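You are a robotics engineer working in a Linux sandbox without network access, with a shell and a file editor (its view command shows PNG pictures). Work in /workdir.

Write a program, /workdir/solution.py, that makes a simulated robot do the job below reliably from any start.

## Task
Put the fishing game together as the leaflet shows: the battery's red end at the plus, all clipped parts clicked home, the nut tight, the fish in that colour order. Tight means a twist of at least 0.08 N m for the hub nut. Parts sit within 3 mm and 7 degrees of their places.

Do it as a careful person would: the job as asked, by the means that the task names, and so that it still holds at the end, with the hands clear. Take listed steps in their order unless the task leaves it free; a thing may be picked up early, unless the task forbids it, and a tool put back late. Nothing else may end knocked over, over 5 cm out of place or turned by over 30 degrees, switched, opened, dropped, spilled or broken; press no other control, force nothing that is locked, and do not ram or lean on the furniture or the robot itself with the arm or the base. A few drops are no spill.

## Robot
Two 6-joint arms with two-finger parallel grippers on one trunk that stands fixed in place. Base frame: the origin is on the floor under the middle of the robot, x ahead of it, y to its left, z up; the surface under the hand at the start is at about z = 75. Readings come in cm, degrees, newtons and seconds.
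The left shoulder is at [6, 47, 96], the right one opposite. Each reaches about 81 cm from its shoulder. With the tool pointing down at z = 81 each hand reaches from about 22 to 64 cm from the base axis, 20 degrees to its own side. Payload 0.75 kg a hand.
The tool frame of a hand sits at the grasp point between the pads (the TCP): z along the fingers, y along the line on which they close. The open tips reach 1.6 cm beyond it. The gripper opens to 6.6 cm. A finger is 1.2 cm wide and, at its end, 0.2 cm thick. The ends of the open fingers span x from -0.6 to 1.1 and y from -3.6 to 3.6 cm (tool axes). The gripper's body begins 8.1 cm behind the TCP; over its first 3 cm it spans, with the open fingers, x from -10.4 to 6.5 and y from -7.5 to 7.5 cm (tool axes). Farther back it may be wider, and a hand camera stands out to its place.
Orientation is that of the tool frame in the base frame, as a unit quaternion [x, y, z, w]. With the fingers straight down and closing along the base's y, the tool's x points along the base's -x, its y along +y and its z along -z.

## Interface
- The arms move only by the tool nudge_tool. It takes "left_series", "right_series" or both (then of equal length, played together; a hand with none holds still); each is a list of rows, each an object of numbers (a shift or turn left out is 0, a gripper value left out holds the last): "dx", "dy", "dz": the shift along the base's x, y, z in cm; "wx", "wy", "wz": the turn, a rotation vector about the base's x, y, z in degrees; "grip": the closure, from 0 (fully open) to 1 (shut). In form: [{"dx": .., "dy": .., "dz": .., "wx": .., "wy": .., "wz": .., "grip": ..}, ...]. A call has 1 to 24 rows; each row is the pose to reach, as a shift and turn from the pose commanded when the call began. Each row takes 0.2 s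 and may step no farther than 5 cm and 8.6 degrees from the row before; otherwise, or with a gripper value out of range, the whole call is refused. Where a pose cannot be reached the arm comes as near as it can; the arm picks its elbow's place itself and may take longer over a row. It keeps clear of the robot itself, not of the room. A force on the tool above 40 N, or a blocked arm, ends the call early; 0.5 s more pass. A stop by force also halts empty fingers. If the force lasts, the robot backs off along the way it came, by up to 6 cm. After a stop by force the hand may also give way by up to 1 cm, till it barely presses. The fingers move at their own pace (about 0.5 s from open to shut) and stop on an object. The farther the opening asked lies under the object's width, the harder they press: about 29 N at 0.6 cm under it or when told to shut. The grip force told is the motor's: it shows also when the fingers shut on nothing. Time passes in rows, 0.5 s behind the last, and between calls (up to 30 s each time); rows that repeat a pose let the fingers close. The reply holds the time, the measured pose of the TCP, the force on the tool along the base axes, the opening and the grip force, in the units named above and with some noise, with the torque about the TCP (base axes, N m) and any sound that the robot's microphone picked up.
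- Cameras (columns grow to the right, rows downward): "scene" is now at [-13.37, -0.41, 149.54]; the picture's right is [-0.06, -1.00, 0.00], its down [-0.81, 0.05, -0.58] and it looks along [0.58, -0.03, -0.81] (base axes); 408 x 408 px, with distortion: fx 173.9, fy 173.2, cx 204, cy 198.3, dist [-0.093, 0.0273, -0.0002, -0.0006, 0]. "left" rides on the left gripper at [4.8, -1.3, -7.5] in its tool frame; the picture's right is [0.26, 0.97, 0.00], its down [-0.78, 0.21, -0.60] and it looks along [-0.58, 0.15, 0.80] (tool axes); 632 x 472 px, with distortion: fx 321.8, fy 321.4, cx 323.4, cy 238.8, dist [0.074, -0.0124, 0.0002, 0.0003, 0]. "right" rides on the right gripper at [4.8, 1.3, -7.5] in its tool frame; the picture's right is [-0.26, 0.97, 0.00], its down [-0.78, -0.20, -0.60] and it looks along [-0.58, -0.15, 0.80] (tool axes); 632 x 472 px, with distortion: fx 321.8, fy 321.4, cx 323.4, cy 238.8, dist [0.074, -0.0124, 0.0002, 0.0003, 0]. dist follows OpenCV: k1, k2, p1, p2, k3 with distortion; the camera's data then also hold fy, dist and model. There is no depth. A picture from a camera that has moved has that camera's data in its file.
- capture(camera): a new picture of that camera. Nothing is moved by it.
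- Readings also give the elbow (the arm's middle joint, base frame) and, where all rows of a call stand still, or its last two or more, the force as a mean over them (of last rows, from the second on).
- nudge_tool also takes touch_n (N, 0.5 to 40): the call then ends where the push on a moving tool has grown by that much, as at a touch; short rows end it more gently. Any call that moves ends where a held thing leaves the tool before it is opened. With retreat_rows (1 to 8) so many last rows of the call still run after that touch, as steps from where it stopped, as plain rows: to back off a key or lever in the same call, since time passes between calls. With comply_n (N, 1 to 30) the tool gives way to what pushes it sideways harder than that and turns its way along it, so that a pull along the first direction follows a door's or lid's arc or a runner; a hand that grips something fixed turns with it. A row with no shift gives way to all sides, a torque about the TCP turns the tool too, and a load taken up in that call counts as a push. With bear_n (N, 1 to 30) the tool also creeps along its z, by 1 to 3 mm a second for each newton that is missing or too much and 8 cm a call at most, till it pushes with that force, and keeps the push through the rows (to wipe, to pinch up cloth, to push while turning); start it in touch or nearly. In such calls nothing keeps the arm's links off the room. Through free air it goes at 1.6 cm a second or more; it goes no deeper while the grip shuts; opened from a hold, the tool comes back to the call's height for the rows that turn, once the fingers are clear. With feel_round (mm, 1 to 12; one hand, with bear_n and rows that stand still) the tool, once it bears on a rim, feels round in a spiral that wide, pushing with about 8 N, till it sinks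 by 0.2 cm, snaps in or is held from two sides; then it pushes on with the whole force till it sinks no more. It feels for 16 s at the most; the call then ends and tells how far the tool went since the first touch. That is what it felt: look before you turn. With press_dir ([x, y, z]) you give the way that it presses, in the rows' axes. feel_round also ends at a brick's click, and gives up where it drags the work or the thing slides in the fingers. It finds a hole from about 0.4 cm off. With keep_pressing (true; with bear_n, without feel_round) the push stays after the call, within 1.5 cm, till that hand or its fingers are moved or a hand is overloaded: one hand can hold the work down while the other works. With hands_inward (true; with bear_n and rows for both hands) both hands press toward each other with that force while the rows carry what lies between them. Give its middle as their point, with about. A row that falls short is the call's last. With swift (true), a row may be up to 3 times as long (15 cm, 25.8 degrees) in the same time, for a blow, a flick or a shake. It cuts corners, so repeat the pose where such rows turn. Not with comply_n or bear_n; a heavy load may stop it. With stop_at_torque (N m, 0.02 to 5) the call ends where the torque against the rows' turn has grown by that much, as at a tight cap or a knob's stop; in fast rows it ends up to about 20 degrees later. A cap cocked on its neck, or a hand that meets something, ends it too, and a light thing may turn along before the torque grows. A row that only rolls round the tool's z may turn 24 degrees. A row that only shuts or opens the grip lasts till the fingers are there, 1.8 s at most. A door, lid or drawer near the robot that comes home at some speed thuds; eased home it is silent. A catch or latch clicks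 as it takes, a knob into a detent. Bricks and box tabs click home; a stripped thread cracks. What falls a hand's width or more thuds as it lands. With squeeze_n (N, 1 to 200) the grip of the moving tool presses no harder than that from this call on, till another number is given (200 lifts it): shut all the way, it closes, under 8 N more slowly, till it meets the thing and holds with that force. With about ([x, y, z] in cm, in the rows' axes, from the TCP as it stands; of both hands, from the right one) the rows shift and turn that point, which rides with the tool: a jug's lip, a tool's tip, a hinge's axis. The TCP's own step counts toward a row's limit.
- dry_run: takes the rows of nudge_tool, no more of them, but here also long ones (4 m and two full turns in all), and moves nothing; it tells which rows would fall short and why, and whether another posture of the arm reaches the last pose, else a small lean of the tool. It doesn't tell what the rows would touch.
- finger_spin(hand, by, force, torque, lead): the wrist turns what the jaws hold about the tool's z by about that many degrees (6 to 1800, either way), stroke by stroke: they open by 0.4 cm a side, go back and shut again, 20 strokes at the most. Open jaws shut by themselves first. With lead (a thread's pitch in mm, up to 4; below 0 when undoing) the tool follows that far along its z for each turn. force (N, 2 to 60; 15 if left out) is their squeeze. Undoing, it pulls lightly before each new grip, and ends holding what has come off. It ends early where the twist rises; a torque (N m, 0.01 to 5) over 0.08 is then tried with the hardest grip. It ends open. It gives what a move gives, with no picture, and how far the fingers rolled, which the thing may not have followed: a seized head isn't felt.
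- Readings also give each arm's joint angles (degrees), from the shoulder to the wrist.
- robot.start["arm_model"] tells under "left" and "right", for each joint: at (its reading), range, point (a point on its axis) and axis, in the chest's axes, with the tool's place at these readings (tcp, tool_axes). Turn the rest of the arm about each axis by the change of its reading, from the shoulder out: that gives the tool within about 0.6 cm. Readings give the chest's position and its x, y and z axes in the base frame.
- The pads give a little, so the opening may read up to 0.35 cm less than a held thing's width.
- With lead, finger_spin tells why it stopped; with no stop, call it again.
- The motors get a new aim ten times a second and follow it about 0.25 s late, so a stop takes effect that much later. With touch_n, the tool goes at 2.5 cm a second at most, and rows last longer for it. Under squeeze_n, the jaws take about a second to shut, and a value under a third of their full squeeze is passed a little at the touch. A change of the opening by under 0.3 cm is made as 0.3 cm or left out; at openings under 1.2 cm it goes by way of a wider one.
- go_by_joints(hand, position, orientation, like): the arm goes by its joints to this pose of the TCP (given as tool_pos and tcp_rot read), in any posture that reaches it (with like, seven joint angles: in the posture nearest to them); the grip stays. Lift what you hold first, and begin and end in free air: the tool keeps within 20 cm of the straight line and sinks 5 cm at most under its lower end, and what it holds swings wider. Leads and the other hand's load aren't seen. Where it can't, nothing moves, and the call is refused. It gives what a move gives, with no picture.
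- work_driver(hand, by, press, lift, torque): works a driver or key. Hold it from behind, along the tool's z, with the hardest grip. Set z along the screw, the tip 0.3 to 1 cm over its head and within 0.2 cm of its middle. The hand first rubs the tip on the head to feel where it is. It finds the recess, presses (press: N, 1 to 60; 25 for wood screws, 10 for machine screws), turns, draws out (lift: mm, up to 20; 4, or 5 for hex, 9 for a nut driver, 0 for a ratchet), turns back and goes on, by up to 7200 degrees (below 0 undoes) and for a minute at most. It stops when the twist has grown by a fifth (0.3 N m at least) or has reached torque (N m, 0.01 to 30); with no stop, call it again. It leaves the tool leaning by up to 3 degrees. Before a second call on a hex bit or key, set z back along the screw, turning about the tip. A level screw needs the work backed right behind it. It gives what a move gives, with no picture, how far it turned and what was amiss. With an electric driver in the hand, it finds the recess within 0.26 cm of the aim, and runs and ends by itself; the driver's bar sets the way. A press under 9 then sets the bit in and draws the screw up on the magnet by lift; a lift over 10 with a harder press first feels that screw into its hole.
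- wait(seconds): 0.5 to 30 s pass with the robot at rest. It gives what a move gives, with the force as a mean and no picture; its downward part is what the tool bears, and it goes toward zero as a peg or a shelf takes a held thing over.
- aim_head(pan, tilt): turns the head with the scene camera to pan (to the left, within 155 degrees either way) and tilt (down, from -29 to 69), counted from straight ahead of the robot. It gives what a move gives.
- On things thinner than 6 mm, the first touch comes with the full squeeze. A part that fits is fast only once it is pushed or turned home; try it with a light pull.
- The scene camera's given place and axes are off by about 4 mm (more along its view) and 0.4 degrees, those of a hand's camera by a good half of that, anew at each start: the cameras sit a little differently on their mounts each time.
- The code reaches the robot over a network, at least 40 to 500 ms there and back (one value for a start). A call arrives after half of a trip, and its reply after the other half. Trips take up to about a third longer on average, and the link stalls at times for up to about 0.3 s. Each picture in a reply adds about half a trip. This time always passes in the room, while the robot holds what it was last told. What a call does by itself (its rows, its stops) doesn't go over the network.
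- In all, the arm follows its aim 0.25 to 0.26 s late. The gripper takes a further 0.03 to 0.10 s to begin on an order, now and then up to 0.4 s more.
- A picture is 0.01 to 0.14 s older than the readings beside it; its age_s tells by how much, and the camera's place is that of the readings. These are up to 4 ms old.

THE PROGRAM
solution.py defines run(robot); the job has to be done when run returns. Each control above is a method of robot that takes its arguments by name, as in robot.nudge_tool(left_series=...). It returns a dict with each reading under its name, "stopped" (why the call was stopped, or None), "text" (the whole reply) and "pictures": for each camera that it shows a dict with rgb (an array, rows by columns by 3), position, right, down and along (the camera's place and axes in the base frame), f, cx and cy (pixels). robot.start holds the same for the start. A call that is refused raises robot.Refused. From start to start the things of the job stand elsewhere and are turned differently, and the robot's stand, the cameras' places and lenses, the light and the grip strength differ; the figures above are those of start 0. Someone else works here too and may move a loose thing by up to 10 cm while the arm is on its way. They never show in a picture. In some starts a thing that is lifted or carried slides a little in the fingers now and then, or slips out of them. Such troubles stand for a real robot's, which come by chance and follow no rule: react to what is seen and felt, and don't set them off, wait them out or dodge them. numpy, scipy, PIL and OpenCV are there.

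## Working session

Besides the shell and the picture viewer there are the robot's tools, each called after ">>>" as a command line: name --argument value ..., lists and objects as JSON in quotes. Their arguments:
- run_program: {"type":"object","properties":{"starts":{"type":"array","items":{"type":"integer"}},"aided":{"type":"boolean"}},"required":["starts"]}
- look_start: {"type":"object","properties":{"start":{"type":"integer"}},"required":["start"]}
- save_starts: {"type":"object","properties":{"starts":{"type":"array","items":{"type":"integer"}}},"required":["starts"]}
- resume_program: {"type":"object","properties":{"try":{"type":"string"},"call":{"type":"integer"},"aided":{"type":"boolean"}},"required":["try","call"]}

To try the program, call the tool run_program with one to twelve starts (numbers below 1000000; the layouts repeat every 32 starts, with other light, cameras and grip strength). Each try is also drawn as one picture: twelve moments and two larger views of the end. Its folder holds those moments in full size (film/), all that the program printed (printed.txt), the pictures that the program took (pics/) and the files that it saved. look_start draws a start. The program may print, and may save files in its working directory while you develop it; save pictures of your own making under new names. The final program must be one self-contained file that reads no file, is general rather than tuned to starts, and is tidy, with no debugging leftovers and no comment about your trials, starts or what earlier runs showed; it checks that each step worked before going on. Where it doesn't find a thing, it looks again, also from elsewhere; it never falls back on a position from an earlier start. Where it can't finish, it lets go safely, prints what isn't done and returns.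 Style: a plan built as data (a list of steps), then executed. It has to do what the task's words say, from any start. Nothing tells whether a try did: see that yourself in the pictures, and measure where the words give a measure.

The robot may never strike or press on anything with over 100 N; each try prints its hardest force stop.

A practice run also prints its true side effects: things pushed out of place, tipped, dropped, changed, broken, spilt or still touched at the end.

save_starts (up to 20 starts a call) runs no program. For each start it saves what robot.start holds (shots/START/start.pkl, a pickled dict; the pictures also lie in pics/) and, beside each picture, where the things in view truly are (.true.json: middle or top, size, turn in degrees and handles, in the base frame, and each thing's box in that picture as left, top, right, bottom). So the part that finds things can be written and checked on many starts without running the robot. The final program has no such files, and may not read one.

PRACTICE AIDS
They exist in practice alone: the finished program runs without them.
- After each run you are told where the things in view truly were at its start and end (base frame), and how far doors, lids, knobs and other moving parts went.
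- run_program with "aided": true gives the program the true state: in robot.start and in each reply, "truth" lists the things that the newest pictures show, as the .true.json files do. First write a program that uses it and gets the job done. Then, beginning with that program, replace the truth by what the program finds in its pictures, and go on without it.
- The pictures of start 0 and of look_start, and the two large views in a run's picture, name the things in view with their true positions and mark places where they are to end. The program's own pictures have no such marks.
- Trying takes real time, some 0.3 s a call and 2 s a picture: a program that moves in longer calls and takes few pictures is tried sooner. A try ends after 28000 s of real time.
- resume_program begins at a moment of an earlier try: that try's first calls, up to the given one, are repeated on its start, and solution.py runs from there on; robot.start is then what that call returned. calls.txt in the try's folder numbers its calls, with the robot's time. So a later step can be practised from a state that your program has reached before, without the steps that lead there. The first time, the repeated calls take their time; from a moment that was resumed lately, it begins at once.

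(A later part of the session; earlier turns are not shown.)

```bash
cd /workdir && cat src/d_arm.py
```

```text
# ---------------------------------------------------------------- room to move in

class Terrain:
    """The height of everything on the table, widened by several margins."""
    CELL, CORNER, SIZE = .1, np.array([-28., -62.]), (700, 1240)
    MARGINS = .1, .4, 1.3

    def __init__(self, bodies, ground=None):
        self.heights = np.zeros(self.SIZE, np.float32) if ground is None else ground.heights.copy()
        for shape, where in bodies:
            for solid in shape.solids:
                self.add(solid, where)
        self.widened = {}

    def add(self, solid, where):
        corners = (carry(where, solid.corners)[:, :2] - self.CORNER) / self.CELL
        low = np.clip(np.floor(corners.min(0)), 0, self.SIZE).astype(int)
        high = np.clip(np.ceil(corners.max(0)) + 1, 0, self.SIZE).astype(int)
        xs, ys = (np.arange(low[k], high[k]) * self.CELL + self.CORNER[k] - where[k, 3] for k in (0, 1))
        top, bottom = np.full((len(xs), len(ys)), 99.), np.full((len(xs), len(ys)), -99.)
        for (a, b, c), d in zip(solid.planes[:, :3] @ where[:3, :3].T, solid.planes[:, 3]):
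            level = (.03 - d - a * xs[:, None] - b * ys) / (c if abs(c) > 1e-4 else 1e-4)
            top, bottom = (np.minimum(top, level), bottom) if c > -1e-4 else (top, np.maximum(bottom, level))
        patch = self.heights[low[0]:high[0], low[1]:high[1]]
        np.maximum(patch, np.where(top >= bottom, top + where[2, 3] - .03, 0), out=patch)

    def height(self, points, level=None):
        if level is not None and level not in self.widened:
            across = 2 * round(self.MARGINS[level] / self.CELL) + 1
            self.widened[level] = cv2.dilate(self.heights, cv2.getStructuringElement(cv2.MORPH_ELLIPSE, (across,) * 2))
        cells = np.clip((points[..., :2] - self.CORNER) / self.CELL + .5, 0, np.subtract(self.SIZE, 1)).astype(int)
        return (self.heights if level is None else self.widened[level])[cells[..., 0], cells[..., 1]]

    def headroom(self, poses, points, level):
        points = carry(poses, points)
        return (points[..., 2] - self.height(points, level)).min(-1)

    def hand_room(self, poses, opening, extra=0):
        """How far the hand is above what lies under it; extra widens the margins."""
        parts = zip(hand_points(round(opening, 1)), (0, .3, 1))
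        return np.min([self.headroom(poses, points, min(level + extra, 2)) - spare
                       for level, (points, spare) in enumerate(parts)], 0)


# ---------------------------------------------------------------- the arms

UPPER_ARM, FOREARM, HAND = np.array([5.955, 0, 30]), 30., 20.
LONGEST = norm(UPPER_ARM) + FOREARM
JOINT_RANGE = np.array([(-170, 170), (-95, 67), (26, 170), (-160, 160), (12, 119), (-169, 169)]) * DEG
CAMERA_MOUNTS = {1: twisted(np.array([4.77, -1.27, -7.5, -.544, -.419, 1.264])),
                 -1: twisted(np.array([4.77, 1.27, -7.52, -.449, -.583, 1.76]))}
# How far the joints' zeros, the shoulder and the camera's mount may be off at first.
ERROR_SPREAD = np.r_[np.array([1, 1, 1, 3, 3, 3]) * DEG, 2, 2, 1, np.array([.6, .6, 3]) * DEG,
                     .2, .2, .5, np.array([.2, .2, .2]) * DEG]
STIFFNESS = np.array([1.3, 4, 4, 1.3, 1.3, 1.3]) * 100 / DEG
FINE_JOINTS = [1, 3, 4, 5]


def about(axis, angles):
    out = np.zeros(np.shape(angles) + (3, 3))
    a, b = (axis + 1) % 3, (axis + 2) % 3
    out[..., axis, axis] = 1
    out[..., a, a] = out[..., b, b] = np.cos(angles)
    out[..., b, a] = np.sin(angles)
    out[..., a, b] = -out[..., b, a]
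    return out


def forward(q):
    """The tool's pose, seen from the shoulder."""
    q = np.moveaxis(q, -1, 0)
    upper = about(2, q[0]) @ about(1, q[1])
    fore = upper @ about(1, q[2] - np.pi / 2)
    hand = fore @ about(0, q[3]) @ about(1, q[4]) @ about(0, q[5])
    return pose(upper @ UPPER_ARM + fore[..., 0] * FOREARM + hand[..., 0] * HAND, hand @ about(1, np.pi / 2))


def backward(tool):
    """Joint angles for tool poses seen from the shoulder; the elbow is straight where they are out of reach."""
    wrist = tool[..., :3, 3] - HAND * tool[..., :3, 2]
    a, b, c = norm(UPPER_ARM), FOREARM, np.minimum(norm(wrist), LONGEST - 1e-6)
    rise = np.arctan2(wrist[..., 2], norm(wrist[..., :2])) + np.arccos(np.clip((a * a + c * c - b * b) / (2 * a * c), -1, 1))
    crook = np.arctan2(UPPER_ARM[0], UPPER_ARM[2])
    q0, q1 = np.arctan2(wrist[..., 1], wrist[..., 0]), np.pi / 2 - rise - crook
    q2 = np.pi - np.arccos(np.clip((a * a + b * b - c * c) / (2 * a * b), -1, 1)) + crook
    w = about(1, np.pi / 2 - q1 - q2) @ about(2, -q0) @ tool[..., :3, :3] @ about(1, -np.pi / 2)
    return np.stack([q0, q1, q2, np.arctan2(w[..., 1, 0], -w[..., 2, 0]), np.arccos(np.clip(w[..., 0, 0], -1, 1)),
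                     np.arctan2(w[..., 0, 1], w[..., 0, 2])], -1)


def slopes_of(q):
    """The tool's shift and turn for each joint's turn, a row for each joint."""
    return gap(forward(q + 1e-5 * np.eye(6)), forward(q)) / 1e-5


def in_range(q):
    return ((q > JOINT_RANGE[:, 0]) & (q < JOINT_RANGE[:, 1])).all(-1)


def lag(q, direction):
    """How far the soft joints stay behind their command: by weight, and by friction against their direction."""
    slope = q[..., 1] + q[..., 2] - np.pi / 2
    elbow = (UPPER_ARM[0] * np.cos(q[..., 1]) + UPPER_ARM[2] * np.sin(q[..., 1])) / 30
    fore = np.cos(slope)
    hand = (fore * np.cos(q[..., 4]) - np.sin(slope) * np.cos(q[..., 3]) * np.sin(q[..., 4])) / 3
    shoulder, nothing = 3 * elbow + 2 * fore + hand, np.zeros_like(fore)
    roll = -fore * np.sin(q[..., 3]) * np.sin(q[..., 4]) / 3
    bend = (fore * np.cos(q[..., 3]) * np.cos(q[..., 4]) - np.sin(slope) * np.sin(q[..., 4])) / 3
    weight = np.stack([nothing, .47 + .232 * shoulder, .28 * (2 * fore + hand), 2 * roll, 1.35 * bend, nothing], -1)
    friction = np.array([.28, .06, .36, .09, .05, .33]) + shoulder[..., None] * np.array([0, .155, 0, 0, 0, 0])
    return (friction * direction - weight) * DEG


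def tool_rotation(yaw, lean=0., sway=0.):
    """Fingers down with the camera toward the robot, then leaning away from the camera, sideways, and turned."""
    return about(2, yaw) @ about(1, -lean) @ about(0, sway) @ np.diag([-1., 1, -1])


class Arm:
    """One arm: where its hand truly is in the work frame, and how to get it somewhere."""

    def __init__(self, robot, name, stand):
        self.robot, self.name = robot, name
        self.side = 1 if name == 'left' else -1
        self.shoulder = np.array([6, 47 * self.side, 96.])
        self.stand = stand @ pose(self.shoulder)
        self.set_errors(np.zeros(18))
        self.sightings, self.biases, self.tint = [], [np.zeros(3)], np.zeros(3, np.float32)
        self.read(robot.start)
        self.clicks = 0
        self.anchor()

    def set_errors(self, errors):
        self.errors = errors
        self.frame = self.stand @ twisted(errors[6:12])
        self.mount = CAMERA_MOUNTS[self.side] @ twisted(errors[12:])

    def read(self, reply):
        """Join the rounded readings of the joints and of the tool's pose."""
        self.reply, self.opening = reply, reply[self.name + '_width']
        self.told = pose(reply[self.name + '_tool_pos'] - self.shoulder,
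                         Rotation.from_quat(reply[self.name + '_tcp_rot']).as_matrix())
        joints = np.delete(reply[self.name + '_joint angles'], 2) * DEG * [-self.side, 1, 1, -self.side, 1, -self.side]
        weights = np.repeat([.07, .7], 3)
        slopes = slopes_of(joints) * weights
        joints += np.linalg.solve(slopes @ slopes.T + np.eye(6), slopes @ (gap(self.told, forward(joints)) * weights))
        self.angles = backward(shifted(forward(joints), -np.median(self.biases[-15:], 0)))

    def tool_at(self, angles):
        return self.frame @ forward(angles + self.errors[:6])

    def angles_for(self, tool):
        return backward(inverse(self.frame) @ tool) - self.errors[:6]

    @property
    def tool(self):
        return self.tool_at(self.angles)

    def call(self, control, **arguments):
        try:
            self.read(getattr(self.robot, control)(**arguments))
        except self.robot.Refused as refusal:
            raise Trouble(f'{control} was refused: {refusal}') from None
        self.clicks += 'snap' in self.reply.get('heard', '') or 'click' in self.reply.get('heard', '')
        return self.reply

    def follow(self, path, opening=None, free=True, extra=0, **options):
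        """Send the joints along a path of rows, each commanded ahead by their lag. free: it ends without touch."""
        directions, last = [], self.angles
        for angles in path:
            moving = abs(angles - last) > .03 * DEG
            self.direction = np.where(moving, np.sign(angles - last), self.direction)
            last = np.where(moving, angles, last)
            directions.append(self.direction)
        arrived = self.send(path + lag(path, np.array(directions)) + extra, opening, **options)
        if arrived and free:
            self.rebase(self.doubt)
        return arrived

    def bend(self, angles, point):
        """How far the command has to lead the joints for each newton straight down at a point of the tool."""
        slopes = slopes_of(angles)
        return -(slopes[:, :3] + np.cross(slopes[:, 3:], forward(angles)[:3, :3] @ point)) @ self.frame[2, :3] / STIFFNESS

    def press(self, goal, force, point=PAD):
        """Go to a tool pose and push straight down there, with so many newtons at a point of the tool."""
        path = self.line(goal, .25)
        forces = np.r_[np.zeros(len(path)), np.linspace(0, force, int(force / 5) + 2)[1:], force]
        path = path[np.minimum(np.arange(len(forces)), len(path) - 1)]
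        return self.follow(path, free=False, extra=np.outer(forces, self.bend(path[-1], point)))

    def relax(self, opening=None, **options):
        """Command the pose that the hand has, so that it neither pushes nor creeps."""
        self.direction = np.zeros(6)
        self.send([self.angles + lag(self.angles, 0)], opening, **options)

    def anchor(self):
        """Relax by an absolute command, after which the command is known exactly."""
        self.direction = np.zeros(6)
        self.rebase()
        tool, self.doubt = forward(self.aim), .35
        self.call('go_by_joints', hand=self.name, like=self.reply[self.name + '_joint angles'],
                  position=(tool[:3, 3] + self.shoulder + np.median(self.biases[-15:], 0)).tolist(),
                  orientation=Rotation.from_matrix(tool[:3, :3]).as_quat().tolist())

    def send(self, aims, opening=None, **options):
        """Command these joint angles row by row; False if the arm was stopped."""
        corners = np.array([self.aim, *aims])
        steps = gap(forward(corners[1:]), forward(corners[:-1]))
        counts = np.maximum(norm(steps[:, :3]) / 4.5, norm(steps[:, 3:]) / (8 * DEG)).astype(int) + 1
        aims = np.concatenate([np.linspace(a, b, count + 1)[1:] for a, b, count in zip(corners, corners[1:], counts)])
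        for first in range(0, len(aims), 24):
            steps = gap(forward(aims[first:first + 24]), forward(self.aim)) / np.repeat([1, DEG], 3)
            rows = [dict(zip(('dx', 'dy', 'dz', 'wx', 'wy', 'wz'), step)) for step in steps.tolist()]
            if opening is not None:
                rows = [dict(row, grip=float(np.clip(1 - opening / WIDEST, 0, 1))) for row in rows]
            self.call('nudge_tool', **{self.name + '_series': rows}, **options)
            self.aim = aims[first + len(rows) - 1]
            if self.reply['stopped'] or 'out of reach' in self.reply['text']:
                self.halt = self.reply['stopped'] or 'out of reach'
                self.anchor()
                return False
        return True

    def miss(self, goal, point):
        """From a point that rides with the tool to where it would be with the tool at the goal."""
        return (carry(goal, point[None]) - carry(self.tool, point[None]))[0]

    def line(self, goal, step):
        """Rows straight to a tool pose."""
        start = self.tool
        shift, twist = goal[:3, 3] - start[:3, 3], turn_vector(goal[:3, :3] @ start[:3, :3].T)
        count = int(max(norm(shift) / step, norm(twist) / (5 * DEG)) + .99) or 1
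        return self.angles_for(np.array([shifted(spun(start, twist * k / count), shift * k / count)
                                         for k in range(1, count + 1)]))

    def glide(self, goal, step=1., opening=None, **options):
        return self.follow(self.line(goal, step), opening, **options)

    def inch(self, goal, point, **options):
        """Bring a point of the tool exactly to where the goal has it, sideways first. Only the shoulder's pitch and
        the wrist move: the other joints stick and jump, so they are left at rest."""
        angles, path = self.angles.copy(), []
        end, drop = carry(goal, point[None])[0], self.miss(goal, point)[2]
        for share in np.linspace(1, 0, int(abs(drop) / .25) + 2)[1:]:
            tool, slopes = self.tool_at(angles), slopes_of(angles + self.errors[:6])[FINE_JOINTS]
            shifts, turns = slopes[:, :3] @ self.frame[:3, :3].T, slopes[:, 3:] @ self.frame[:3, :3].T
            wanted = np.r_[end - share * drop * Z - carry(tool, point[None])[0], gap(goal, tool)[3:] @ tool[:3, 2]]
            angles[FINE_JOINTS] += np.linalg.solve(
                np.c_[shifts + np.cross(turns, tool[:3, :3] @ point), turns @ tool[:3, 2]].T, wanted)
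            path.append(angles.copy())
        self.direction[[0, 2]] = 0
        return self.follow(np.array(path), **options)

    def approach(self, goal, point):
        """Come down to a tool pose in steps that get finer."""
        self.glide(shifted(goal, .7 * Z), .5)
        for height in (.3, 0):
            print('   step', self.miss(shifted(goal, (height + .35) * Z), point).round(2), file=LOG)
            self.inch(shifted(goal, height * Z), point)

    def grip(self, opening, **options):
        """Move the fingers while the arm rests."""
        if self.direction.any():
            self.relax(opening, **options)
        self.send([self.aim], opening, **options)

    def twist(self):
        """The torque that the wrist bears about the tool's z, its own friction included."""
        return abs(np.dot(self.reply[self.name + '_torque'], self.told[:3, 2]))

    def rebase(self, share=1):
        """The joints tell where the command stands: believe them by this share, and less so the next time."""
        told = self.angles + lag(self.angles, self.direction)
        self.aim = told if share == 1 else self.aim + share * (told - self.aim)
        self.doubt = max(share / (1 + share), .35)

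    def paced(self, corners, stride=3.5):
        """Rows along a line through these joint angles, easing in and out."""
        corners = np.array(corners)
        shares = np.linspace(0, len(corners) - 1, 20 * len(corners))

        def along(at):
            return np.stack([np.interp(at, np.arange(len(corners)), column) for column in corners.T], -1)

        tools = forward(along(shares))
        turns = Rotation.from_matrix(tools[1:, :3, :3] @ tools[:-1, :3, :3].transpose(0, 2, 1)).magnitude()
        effort = np.maximum(norm(np.diff(tools[:, :3, 3], axis=0)) / stride, turns / (6.3 * DEG))
        effort = np.r_[0, np.cumsum(effort + 1e-9)]
        count = int(effort[-1] + 2.5)
        speeds = np.minimum(np.minimum(np.arange(1, count + 1) / 1.5, np.arange(count, 0, -1) / 2.5), 1)
        return along(np.interp(np.cumsum(speeds) / speeds.sum() * effort[-1], effort, shares))

    def raised(self, angles, height):
        """The same hand higher up, drawn in as far as the reach demands."""
        tool = shifted(forward(angles), Z * height)
        wrist = tool[:3, 3] - HAND * tool[:3, 2]
        excess = norm(wrist[:2]) - np.sqrt(max((LONGEST - 1) ** 2 - wrist[2] ** 2, 1))
        return backward(shifted(tool, -max(excess, 0) * unit(wrist * [1, 1, 0]))) if height else angles

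    def travel(self, goal, terrain, load=None, opening=None):
        """Go to these joint angles over everything in the way; load: points of a held thing in the tool frame."""
        def clear(angles):
            tools = self.tool_at(angles)
            room = np.minimum(*(terrain.hand_room(tools, width, 2) for width in (self.opening, opening or self.opening)))
            return (room if load is None else np.minimum(room, terrain.headroom(tools, load, 2))).min() > 1.2

        lifts = [next((h for h in range(12) if clear(self.raised(end, h))), 12) for end in (self.angles, goal)]
        for extra in (0, 1.5, 3, 5, 8, 12, 18):
            tops = [self.raised(end, lift + extra) for end, lift in zip((self.angles, goal), lifts)]
            if clear(np.linspace(*tops, 40)):
                break
        path = self.paced([self.angles, *tops, goal])
        if not self.follow(path, opening):
            raise Trouble(f'the {self.name} arm was stopped on its way: {self.halt}')

    def picture(self):
        shot = self.robot.capture(camera=self.name)['pictures'][self.name]
        told = shifted(camera_pose(shot), -self.shoulder) @ inverse(CAMERA_MOUNTS[self.side])
        if angle_between(told[:3, 2], self.told[:3, 2]) < .15 * DEG:
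            self.biases.append(self.told[:3, 3] - told[:3, 3])
        view = View(shot, None, self.tint)
        self.angles = backward(told)
        view.arm, view.angles = self, self.angles
        self.place(view)
        view.where, placed = self.mount, view.where
        for side, span in itertools.product((1, -1), zip(FINGER[:-1, 0], FINGER[1:, 0])):
            corners = [(x, side * y, z) for z in span for x, y in itertools.product(*finger_section(z, self.opening))]
            outline = cv2.convexHull(view.project(np.array(corners)).clip(-4000, 4000).astype(np.int32))
            cv2.fillConvexPoly(view.open, outline, 0)
        view.open, view.where = cv2.erode(view.open, np.ones((7, 7), np.uint8)), placed
        return view

    def place(self, view):
        view.where = self.tool_at(view.angles) @ self.mount

    def sight(self, view, fit):
        """Take in where a picture showed the base, and work out the arm's errors anew."""
        information = fit.firmness @ np.linalg.inv(np.eye(6) + leeway(.02, .03) @ fit.firmness)
        values, vectors = np.linalg.eigh(information)
        self.sightings.append((view.angles, view.where, fit.where, (vectors * np.sqrt(values.clip(0))).T))
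        angles, assumed, seen, roots = map(np.array, zip(*self.sightings))

        def misfits(errors):
            self.set_errors(errors)
            expected = assumed @ inverse(self.tool_at(angles) @ self.mount)
            return np.r_[(roots @ gap(expected, seen)[..., None]).ravel(), errors / ERROR_SPREAD]

        for loss in ('linear', 'cauchy')[len(angles) > 6:][:1]:
            result = least_squares(misfits, self.errors, x_scale=ERROR_SPREAD, loss=loss, f_scale=3, max_nfev=8)
        self.set_errors(result.x)
        self.place(view)
        return result

    def viewpoint(self, target, yaw, lean, distance, terrain, sway=0):
        """Joint angles for looking at the target, as nearly as can be from the side asked for."""
        offsets = np.array(list(itertools.product(range(-90, 91, 15), range(-30, 51, 8), (1, .85, 1.15, 1.35, 1.6))))
        tools = pose(rotation=tool_rotation(yaw + offsets[:, 0] * DEG, lean + offsets[:, 1] * DEG, sway))
        cameras = tools @ self.mount
        sight = unit(cameras[:, :3, :3] @ [0, -.3, 1])
        tools = shifted(tools, target - cameras[:, :3, 3] - distance * offsets[:, 2:] * sight)
        angles = self.angles_for(tools)
        cost = (offsets[:, 0] / 30) ** 2 + (offsets[:, 1] / 15) ** 2 + (np.log(offsets[:, 2]) / .2) ** 2
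        for k in np.argsort(cost):
            if in_range(angles[k]) and terrain.hand_room(tools[k], WIDEST, 2) > 1.5:
                return angles[k]
        return None

    def bearing(self, point):
        """The direction in which the arm reaches toward a point."""
        offset = point - self.frame[:3, 3]
        return np.arctan2(offset[1], offset[0])
```

```bash
cd /workdir && cat src/e_parts.py src/g_job.py
```

```text
# ---------------------------------------------------------------- the parts, and how they can be held

Grips = namedtuple('Grips', 'tools widths costs')


def grips(*families):
    """Tool poses in a part's frame. A family: points between the pads (best first), closing line, width, leans."""
    found = []
    for points, closing, width, leans in families:
        for (rank, point), lean, sign in itertools.product(enumerate(points), leans, (1, -1)):
            approach = turn(closing * lean * DEG) @ -Z
            rotation = np.c_[np.cross(sign * closing, approach), sign * closing, approach]
            found.append((pose(point - rotation @ PAD, rotation), width, .4 * rank))
    return Grips(*map(np.array, zip(*found)))


class Kind:
    """A sort of part. rests: the tilts (about its y) at which it can be set down; round: alike all round its z."""

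    def __init__(self, name, shape, grips, rests, round=True):
        self.name, self.shape, self.grips, self.round = name, shape, grips, round
        self.turns = pose(rotation=about(2, np.arange(24 if round else 1) * 15 * DEG))
        self.rests = [self.resting(about(1, tilt * DEG)) for tilt in rests]
        self.points = shape.points[::len(shape.points) // 150 + 1]

    def resting(self, rotation):
        return pose(-Z * (self.shape.corners @ rotation[2]).min(), rotation)

    def levelled(self, where):
        """The same pose of a round part, with its y axis level."""
        axis = where[:3, 2]
        if not self.round or abs(axis[2]) > .995:
            return where
        level = unit(np.cross(Z, axis))
        return pose(where[:3, 3], np.c_[np.cross(level, axis), level, axis])


ANY_LEAN, HALF_LEANS, SIDE_LEANS = range(-180, 180, 10), range(0, 181, 10), range(40, 141, 10)
KINDS = {kind.name: kind for kind in [
    Kind('battery', BATTERY, grips(([0 * Z], Y, 1.4, SIDE_LEANS)), [90]),
    Kind('motor', MOTOR, grips(([(0, .5, -.3), (0, .9, -.1)], X, 2.2, ANY_LEAN),
                               ([(0, 0, -.55), (0, 0, -.3)], Y, 4, ANY_LEAN)), [0, 90, -90], round=False),
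    Kind('cog', COG, grips(([-.2 * Z, -.05 * Z, .1 * Z, -.4 * Z], Y, 2.4, HALF_LEANS)), [0, 90]),
    Kind('housing', HOUSING, grips(([.1 * Z, .5 * Z], X, 5.9, range(-50, 51, 10))), [0], round=False),
    Kind('turntable', TURNTABLE, grips(*[([.8 * Z], heading(a * DEG), 3.2, range(0, 51, 10)) for a in range(0, 360, 15)]),
         [0], round=False),
    Kind('nut', NUT, grips(([.2 * Z, .4 * Z], Y, 2.6, HALF_LEANS)), [0, 90]),
    *[Kind(f'{name} fish', fish_shape(paint), grips(([.6 * Z, 1.1 * Z], Y, 2.6, HALF_LEANS)), [0, 90])
      for name, paint in (('red', RED), ('yellow', YELLOW), ('white', WHITE))],
    Kind('rod', ROD, grips(([-5.35 * Z], Y, 1.2, SIDE_LEANS)), [90]),
]}


class Part:
    def __init__(self, kind, where):
        self.kind, self.where, self.placed = kind, where, False

    @property
    def body(self):
        return self.kind.shape, self.where


# ---------------------------------------------------------------- choosing arm, grip and way

Leg = namedtuple('Leg', 'arm tool width stop')
REGRIP_COST, TIP_ROOM = 4, .12


def opened(width, play):
    return min(width + 2 * play, WIDEST)


def way_out(tool):
    """Upward, as nearly as the pads allow."""
    return unit(Z - tool[:3, 1] * tool[2, 1])


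def strain(arm, tools):
    """How awkward these tool poses are for the arm; infinite where it can't take them and rise from them."""
    low, high = arm.angles_for(tools), arm.angles_for(shifted(tools, 4 * Z))
    slack = np.minimum(low - JOINT_RANGE[:, 0], JOINT_RANGE[:, 1] - low)
    cost = (np.clip(1 - slack / (np.array([20, 10, 14, 70, 20, 40]) * DEG), 0, None) ** 2).sum(-1) * 2
    return np.where(in_range(low) & in_range(high), cost, np.inf)


def holds(arms, kind, grips, where, terrain, play):
    """For each arm and grip: the cost of holding a part at this pose, and the tool pose that costs least."""
    tools = kind.levelled(where) @ kind.turns[:, None] @ grips.tools
    tilt, sway = angle_between(tools[..., :3, 2], -Z), abs(tools[..., 2, 1])
    costs = np.full((len(arms), *tilt.shape), np.inf)
    chosen = (tilt < 75 * DEG) & (sway < .7)
    for cost, arm in zip(costs, arms):
        cost[chosen] = strain(arm, tools[chosen])
    costs += (tilt / (30 * DEG)) ** 2 + (sway / .4) ** 2 + grips.costs
    for width in np.unique(grips.widths):
        chosen = np.isfinite(costs).any(0) & (grips.widths == width)
        room = terrain.hand_room(tools[chosen], opened(width, play))
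        wider = terrain.hand_room(tools[chosen], opened(width, play), 1)
        costs[:, chosen] += np.where(room < TIP_ROOM, np.inf, (wider < TIP_ROOM) * 1.5)
    best = costs.argmin(1)
    return costs.min(1).ravel(), tools[best, np.arange(best.shape[1])].reshape(-1, 4, 4)


def free_spots(kind, terrain, count=10):
    """Level places on the board and the base with room for a part, spread far apart."""
    spots = np.stack(np.meshgrid(np.arange(-13, 12.), np.arange(-33, 34.), [0]), -1).reshape(-1, 3)
    spots[:, 2] = terrain.height(spots)
    around = ring_points([(0, r) for r in np.arange(.3, kind.shape.radius + .6, .4)], sides=36)
    level = (abs(terrain.height(spots[:, None] + around) - spots[:, 2:]) < .08).all(1)
    spots = spots[level & (abs(spots[:, 2:] - [BOARD_TOP, BASE_TOP]).min(1) < .08)]
    chosen = list(spots[np.argsort(norm(spots - [-5.5, -3, BASE_TOP]))[:1]])
    while chosen and len(chosen) < count:
        apart = norm(spots[:, None] - chosen).min(1)
        if apart.max() < 3:
            break
        chosen.append(spots[np.argmax(np.minimum(apart, 7) - .01 * norm(spots - chosen[0]))])
    return chosen


def stopovers(kind, terrain):
    for spot, rest in itertools.product(free_spots(kind, terrain), kind.rests):
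        for yaw in range(0, 360, 360 if kind.round and rest[2, 2] > .99 else 30):
            yield pose(spot, about(2, yaw * DEG)) @ rest


def choose_leg(arms, part, goal, terrain):
    """How to take the part next, and where to set it down if it can't go to its goal in one grip."""
    kind = part.kind
    taking, tools = holds(arms, kind, kind.grips, part.where, terrain, .4)
    direct = onward = 1.5 * holds(arms, kind, kind.grips, goal, terrain, .25)[0]
    if (taking + direct).min() > taking.min() + direct.min() + REGRIP_COST or np.isinf(taking + direct).all():
        stops = list(stopovers(kind, terrain))
        halting = np.array([holds(arms, kind, kind.grips, stop, terrain, .4)[0] for stop in stops] + [direct + np.inf])
        for _ in range(3):
            by_stop = halting + (halting + onward).min(1)[:, None] + REGRIP_COST
            onward = np.minimum(direct, by_stop.min(0))
    best = (taking + onward).argmin()
    if np.isinf(taking[best] + onward[best]):
        raise Trouble(f'no grip gets the {kind.name} to its place')
    arm, grip = divmod(best, len(kind.grips.widths))
    stop = stops[by_stop[:, best].argmin()] if onward[best] < direct[best] else None
    print('leg', kind.name, arms[arm].name, 'cost', round(taking[best], 1), round(onward[best], 1), 'tilt', round(angle_between(tools[best][:3, 2], -Z) / DEG), None if stop is None else (stop[:3, 3].round(1), stop[:3, 2].round(1)), file=LOG)
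    return Leg(arms[arm], tools[best], kind.grips.widths[grip], stop)


# ---------------------------------------------------------------- taking and carrying

FIXTURE = Shape(BASE.solids + FITTINGS.solids, spacing=.2)
LEAD, THREAD = .1, 2160
OFFSETS = np.stack(np.meshgrid(*[np.arange(-.5, .51, .025)] * 2, [0], indexing='ij'), -1)[:, :, 0]


class Job(Bench):
    def terrain(self, without=None):
        return Terrain([part.body for part in self.parts if part is not without], self.ground)

    def around(self, part):
        """What may hide the part or lie behind it."""
        return self.fixed + [other.body for other in self.parts
                             if other is not part and norm(other.where[:3, 3] - part.where[:3, 3]) < 14]

    def refit(self, part, views, shift=.4, reaches=(14, 7, 4, 3)):
        """Fit a part at rest anew: it may have slid or turned, but hardly risen or tilted."""
        spread = leeway([shift, shift, .04], [1, 1, .1 if part.kind.round and abs(part.where[2, 2]) > .99 else 6])
        fit = fit_pose(part.kind.shape, part.where, views, spread, reaches, self.around(part))
        print('  refit', part.kind.name, round(fit.score, 2), (fit.where - part.where)[:3, 3].round(2), fit.where[:3, 3].round(2), file=LOG)
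        SHOTS.append(('refit', views[-1], [(part.kind.shape, fit.where)]))
        return fit

    def take(self, part, leg):
        """Grip the part and lift it."""
        arm, out = leg.arm, way_out(leg.tool)
        self.park(self.other(arm), self.terrain())
        terrain = self.terrain(part)
        play = next((p for p in (1, .7) if terrain.hand_room(leg.tool, opened(leg.width, p), 1) > TIP_ROOM), .4)
        arm.travel(arm.angles_for(shifted(leg.tool, 4 * out)), self.terrain(), opening=opened(leg.width, play))
        where = self.refit(part, [arm.picture()]).where
        tool, part.where = where @ inverse(part.where) @ leg.tool, where
        arm.glide(shifted(tool, 2 * out))
        print('   step', arm.miss(shifted(tool, 2 * out), PAD).round(2), file=LOG)
        arm.inch(tool, PAD, free=False)
        print('  at part', arm.miss(tool, PAD).round(2), file=LOG)
        arm.grip(0, squeeze_n=200)
        print('  width', arm.opening, file=LOG)
        arm.held = inverse(arm.tool) @ part.where
        arm.held[1, 3] -= (arm.held @ inverse(part.where) @ tool @ np.r_[PAD, 1])[1]
        arm.load, arm.width = part, leg.width
        arm.glide(shifted(arm.tool, 2.5 * out))

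    def inspect(self, arm):
        """Look how the part sits in the hand and where the base is."""
        view = arm.picture()
        part, tool = arm.load, arm.tool
        axes = np.kron(np.eye(2), tool[:3, :3])
        spread = axes @ leeway([.15, .04, .06], [2, 5, 2]) @ axes.T
        part.where = tool @ arm.held
        fit = fit_pose(part.kind.shape, part.where, [view], spread, (16, 8, 4, 3), self.around(part))
        print('  in hand', round(fit.score, 2), twist_of(inverse(tool) @ fit.where @ inverse(arm.held)).round(2), file=LOG)
        part.where, arm.held = fit.where, inverse(tool) @ fit.where
        base = fit_pose(FIXTURE, np.eye(4), [view], leeway([.15, .15, .01], [.02, .02, .5]), (12, 6, 3),
                        [other.body for other in self.parts if norm(other.where[:2, 3]) < 16], 500)
        print('  base', round(base.score, 2), (carry(base.where, part.where[None, :3, 3])[0] - part.where[:3, 3]).round(2), round(twist_of(base.where)[5] / DEG, 2), file=LOG)
        SHOTS.append(('in hand', view, [(part.kind.shape, fit.where), (FIXTURE, base.where)]))
        return view

    def aligned(self, arm, tool, goal):
        """The tool pose near this one that puts the held part at the goal."""
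        where = tool @ arm.held
        twist = swing(where[:3, 2], goal[:3, 2]) if arm.load.kind.round else turn_vector(goal[:3, :3] @ where[:3, :3].T)
        return pose(goal[:3, 3], turn(twist) @ where[:3, :3]) @ inverse(arm.held)

    def bring(self, arm, goal, height):
        """Carry the part to this height over its goal. Returns the tool pose that would put it there."""
        part = arm.load
        terrain = self.terrain(part)
        grip = Grips(inverse(arm.held)[None], np.array([arm.width]), 0)
        cost, tools = holds([arm], part.kind, grip, goal, terrain, .25)
        print('  tool for', cost.round(1), file=LOG)
        arm.travel(arm.angles_for(shifted(tools[0], height * Z)), terrain, carry(arm.held, part.kind.points))
        return tools[0]

    def let_go(self, arm):
        arm.relax()
        part, arm.load = arm.load, None
        part.where = arm.tool @ arm.held
        arm.grip(opened(arm.width, .3))
        arm.glide(shifted(arm.tool, 4 * way_out(arm.tool)))

    def set_down(self, arm, stop):
        part, tool = arm.load, self.bring(arm, stop, 2.3)
        self.inspect(arm)
        tool = self.aligned(arm, tool, stop)
        arm.glide(shifted(tool, .8 * Z))
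        arm.inch(shifted(tool, -.1 * Z), arm.held[:3, 3], free=False)
        self.let_go(arm)
        part.where = pose(np.r_[part.where[:2, 3], stop[2, 3]], stop[:3, :3])
        part.where = self.refit(part, [arm.picture()]).where

    def fetch(self, part, goal):
        """Take the part in a grip that suits its goal, setting it down on the way if need be."""
        for _ in range(5):
            leg = choose_leg(self.arms, part, goal, self.terrain(part))
            self.take(part, leg)
            if leg.stop is None:
                return leg.arm
            self.set_down(leg.arm, leg.stop)
        raise Trouble(f'the {part.kind.name} does not come to lie as needed')

    def insert(self, arm, goal, rim, force):
        """Feel the held part into its opening, whose rim it would meet so far above its goal, and push it home."""
        tool, clicks = self.bring(arm, goal, rim + 1.8), arm.clicks
        chances = np.exp(-.5 * (norm(OFFSETS) / .06) ** 2) + .03 * np.exp(-.5 * (norm(OFFSETS) / .18) ** 2)
        for attempt in range(14):
            self.inspect(arm)
            tool, middle = self.aligned(arm, tool, goal), arm.held[:3, 3]
            offset = OFFSETS.reshape(-1, 3)[cv2.GaussianBlur(chances, (0, 0), 2.5).argmax()]
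            arm.approach(shifted(tool, offset + (rim + .3) * Z), middle)
            above = -arm.miss(tool, middle)
            arm.inch(shifted(tool, offset + (rim - .45) * Z), middle, free=False)
            if -arm.miss(tool, middle)[2] > rim - .2 and arm.reply[arm.name + '_force'][2] < 4.5:
                print('  on', -arm.miss(tool, middle).round(2), arm.reply[arm.name + '_force'], file=LOG)
                arm.send([arm.aim + 4 * arm.bend(arm.angles, middle)])
            below = -arm.miss(tool, middle)
            print('  TAP', attempt, offset[:2].round(2), above.round(2), below.round(2), 'rim', rim, arm.reply[arm.name + '_force'], file=LOG)
            if below[2] < rim - .2 or force > 20 and (rim < .2 or attempt % 4 == 3 or arm.clicks > clicks):
                arm.press(shifted(tool, below * [1, 1, 0]), force, middle)
                below = -arm.miss(tool, middle)
                print('  PRESS', below.round(2), arm.clicks - clicks, arm.reply[arm.name + '_force'], file=LOG)
                if arm.clicks > clicks or below[2] < (.1 if force > 20 else .5):
                    return
                arm.relax()
            chances *= 1 - .7 * np.exp(-(norm((OFFSETS - above) * [1, 1, 0]) / .08) ** 4)
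            arm.glide(shifted(tool, (rim + 1.7) * Z))
        raise Trouble(f'the {arm.load.kind.name} does not go in')

    def stroke(self, nut):
        """The arm that can turn the nut farthest in one grip, its tool poses clockwise, and where it holds the nut."""
        terrain, best = self.terrain(nut), (0, None)
        for arm, lean in itertools.product(self.arms, (0, 15, -15, 25, -25, 35, -35, 45, -45)):
            rotations = tool_rotation(np.arange(720, 0, -6) * DEG, lean * DEG)
            point = PAD * [lean != 0, 1, 1]
            tools = pose(nut.where[:3, 3] + .3 * Z - rotations @ point, rotations)
            angles = arm.angles_for(tools)
            free = (strain(arm, tools) < 1.2) & (terrain.hand_room(tools, 4, 1) > .3)
            breaks = np.flatnonzero(np.r_[True, ~free[1:] | ~free[:-1] | (abs(np.diff(angles, axis=0)).max(1) > .3), True])
            first = np.diff(breaks).argmax()
            span = 6 * (breaks[first + 1] - breaks[first] - 1)
            if span > 40 and span / (50 + abs(lean)) > best[0]:
                best = span / (50 + abs(lean)), (arm, tools[breaks[first]:breaks[first + 1]], point)
        if best[1] is None:
            raise Trouble('no arm can turn the nut')
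        print('  stroke', best[1][0].name, len(best[1][1]) * 6 - 6, 'tilt', round(angle_between(best[1][1][0][:3, 2], -Z) / DEG), file=LOG)
        return best[1]

    def tighten(self, nut, squeeze=18):
        """Run the nut down in long strokes, then in short ones till the fingers feel it tight twice over."""
        arm, stroke, point = self.stroke(nut)
        self.park(self.other(arm), self.terrain())
        arm.travel(arm.angles_for(shifted(stroke[0], 2.5 * Z)), self.terrain(), opening=4)
        at, turned, twists, tight = 0, 0, [], 0
        while tight < 2:
            if turned > THREAD + 720:
                raise Trouble('the nut does not get tight')
            tools = shifted(stroke, -LEAD * min(turned, THREAD) / 360 * Z)
            if at > len(tools) - 5:
                arm.follow(arm.angles_for(shifted(tools[at::-1], .6 * Z)))
                at = 0
            if at == 0:
                arm.glide(shifted(tools[0], .6 * Z))
            for _ in range(3):
                if norm(arm.miss(tools[at], point) * [1, 1, .5]) > .12:
                    arm.inch(tools[at], point)
            arm.grip(0, squeeze_n=squeeze)
            print('  grip', arm.miss(tools[at], point).round(2), arm.opening, arm.reply[arm.name + '_grasp_force'], file=LOG)
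            rows = min(max((THREAD - 150 - turned) // 6, 7), len(tools) - 1 - at)
            path = arm.angles_for(shifted(tools[at + 1:at + rows + 1], np.outer(np.arange(rows) * -6 * LEAD / 360, Z)))
            arm.follow(path, free=False, extra=(3 if turned < 360 else 0) * np.array([arm.bend(q, point) for q in path]))
            at, turned = at + rows, turned + 6 * rows
            twists.append(arm.twist())
            tight = tight + 1 if turned > THREAD - 150 and twists[-1] > np.median(twists) + .08 else 0
            print('  turned', turned, arm.miss(tools[at], point).round(2), arm.opening, 'twist', round(twists[-1], 2), arm.reply[arm.name + '_force'], arm.reply['time'], [l for l in arm.reply['text'].splitlines() if 'heard' in l], file=LOG)
            arm.grip(4)
            if DEBUG: DEBUG(self, arm, nut)
        arm.glide(shifted(arm.tool, 4 * Z))
```

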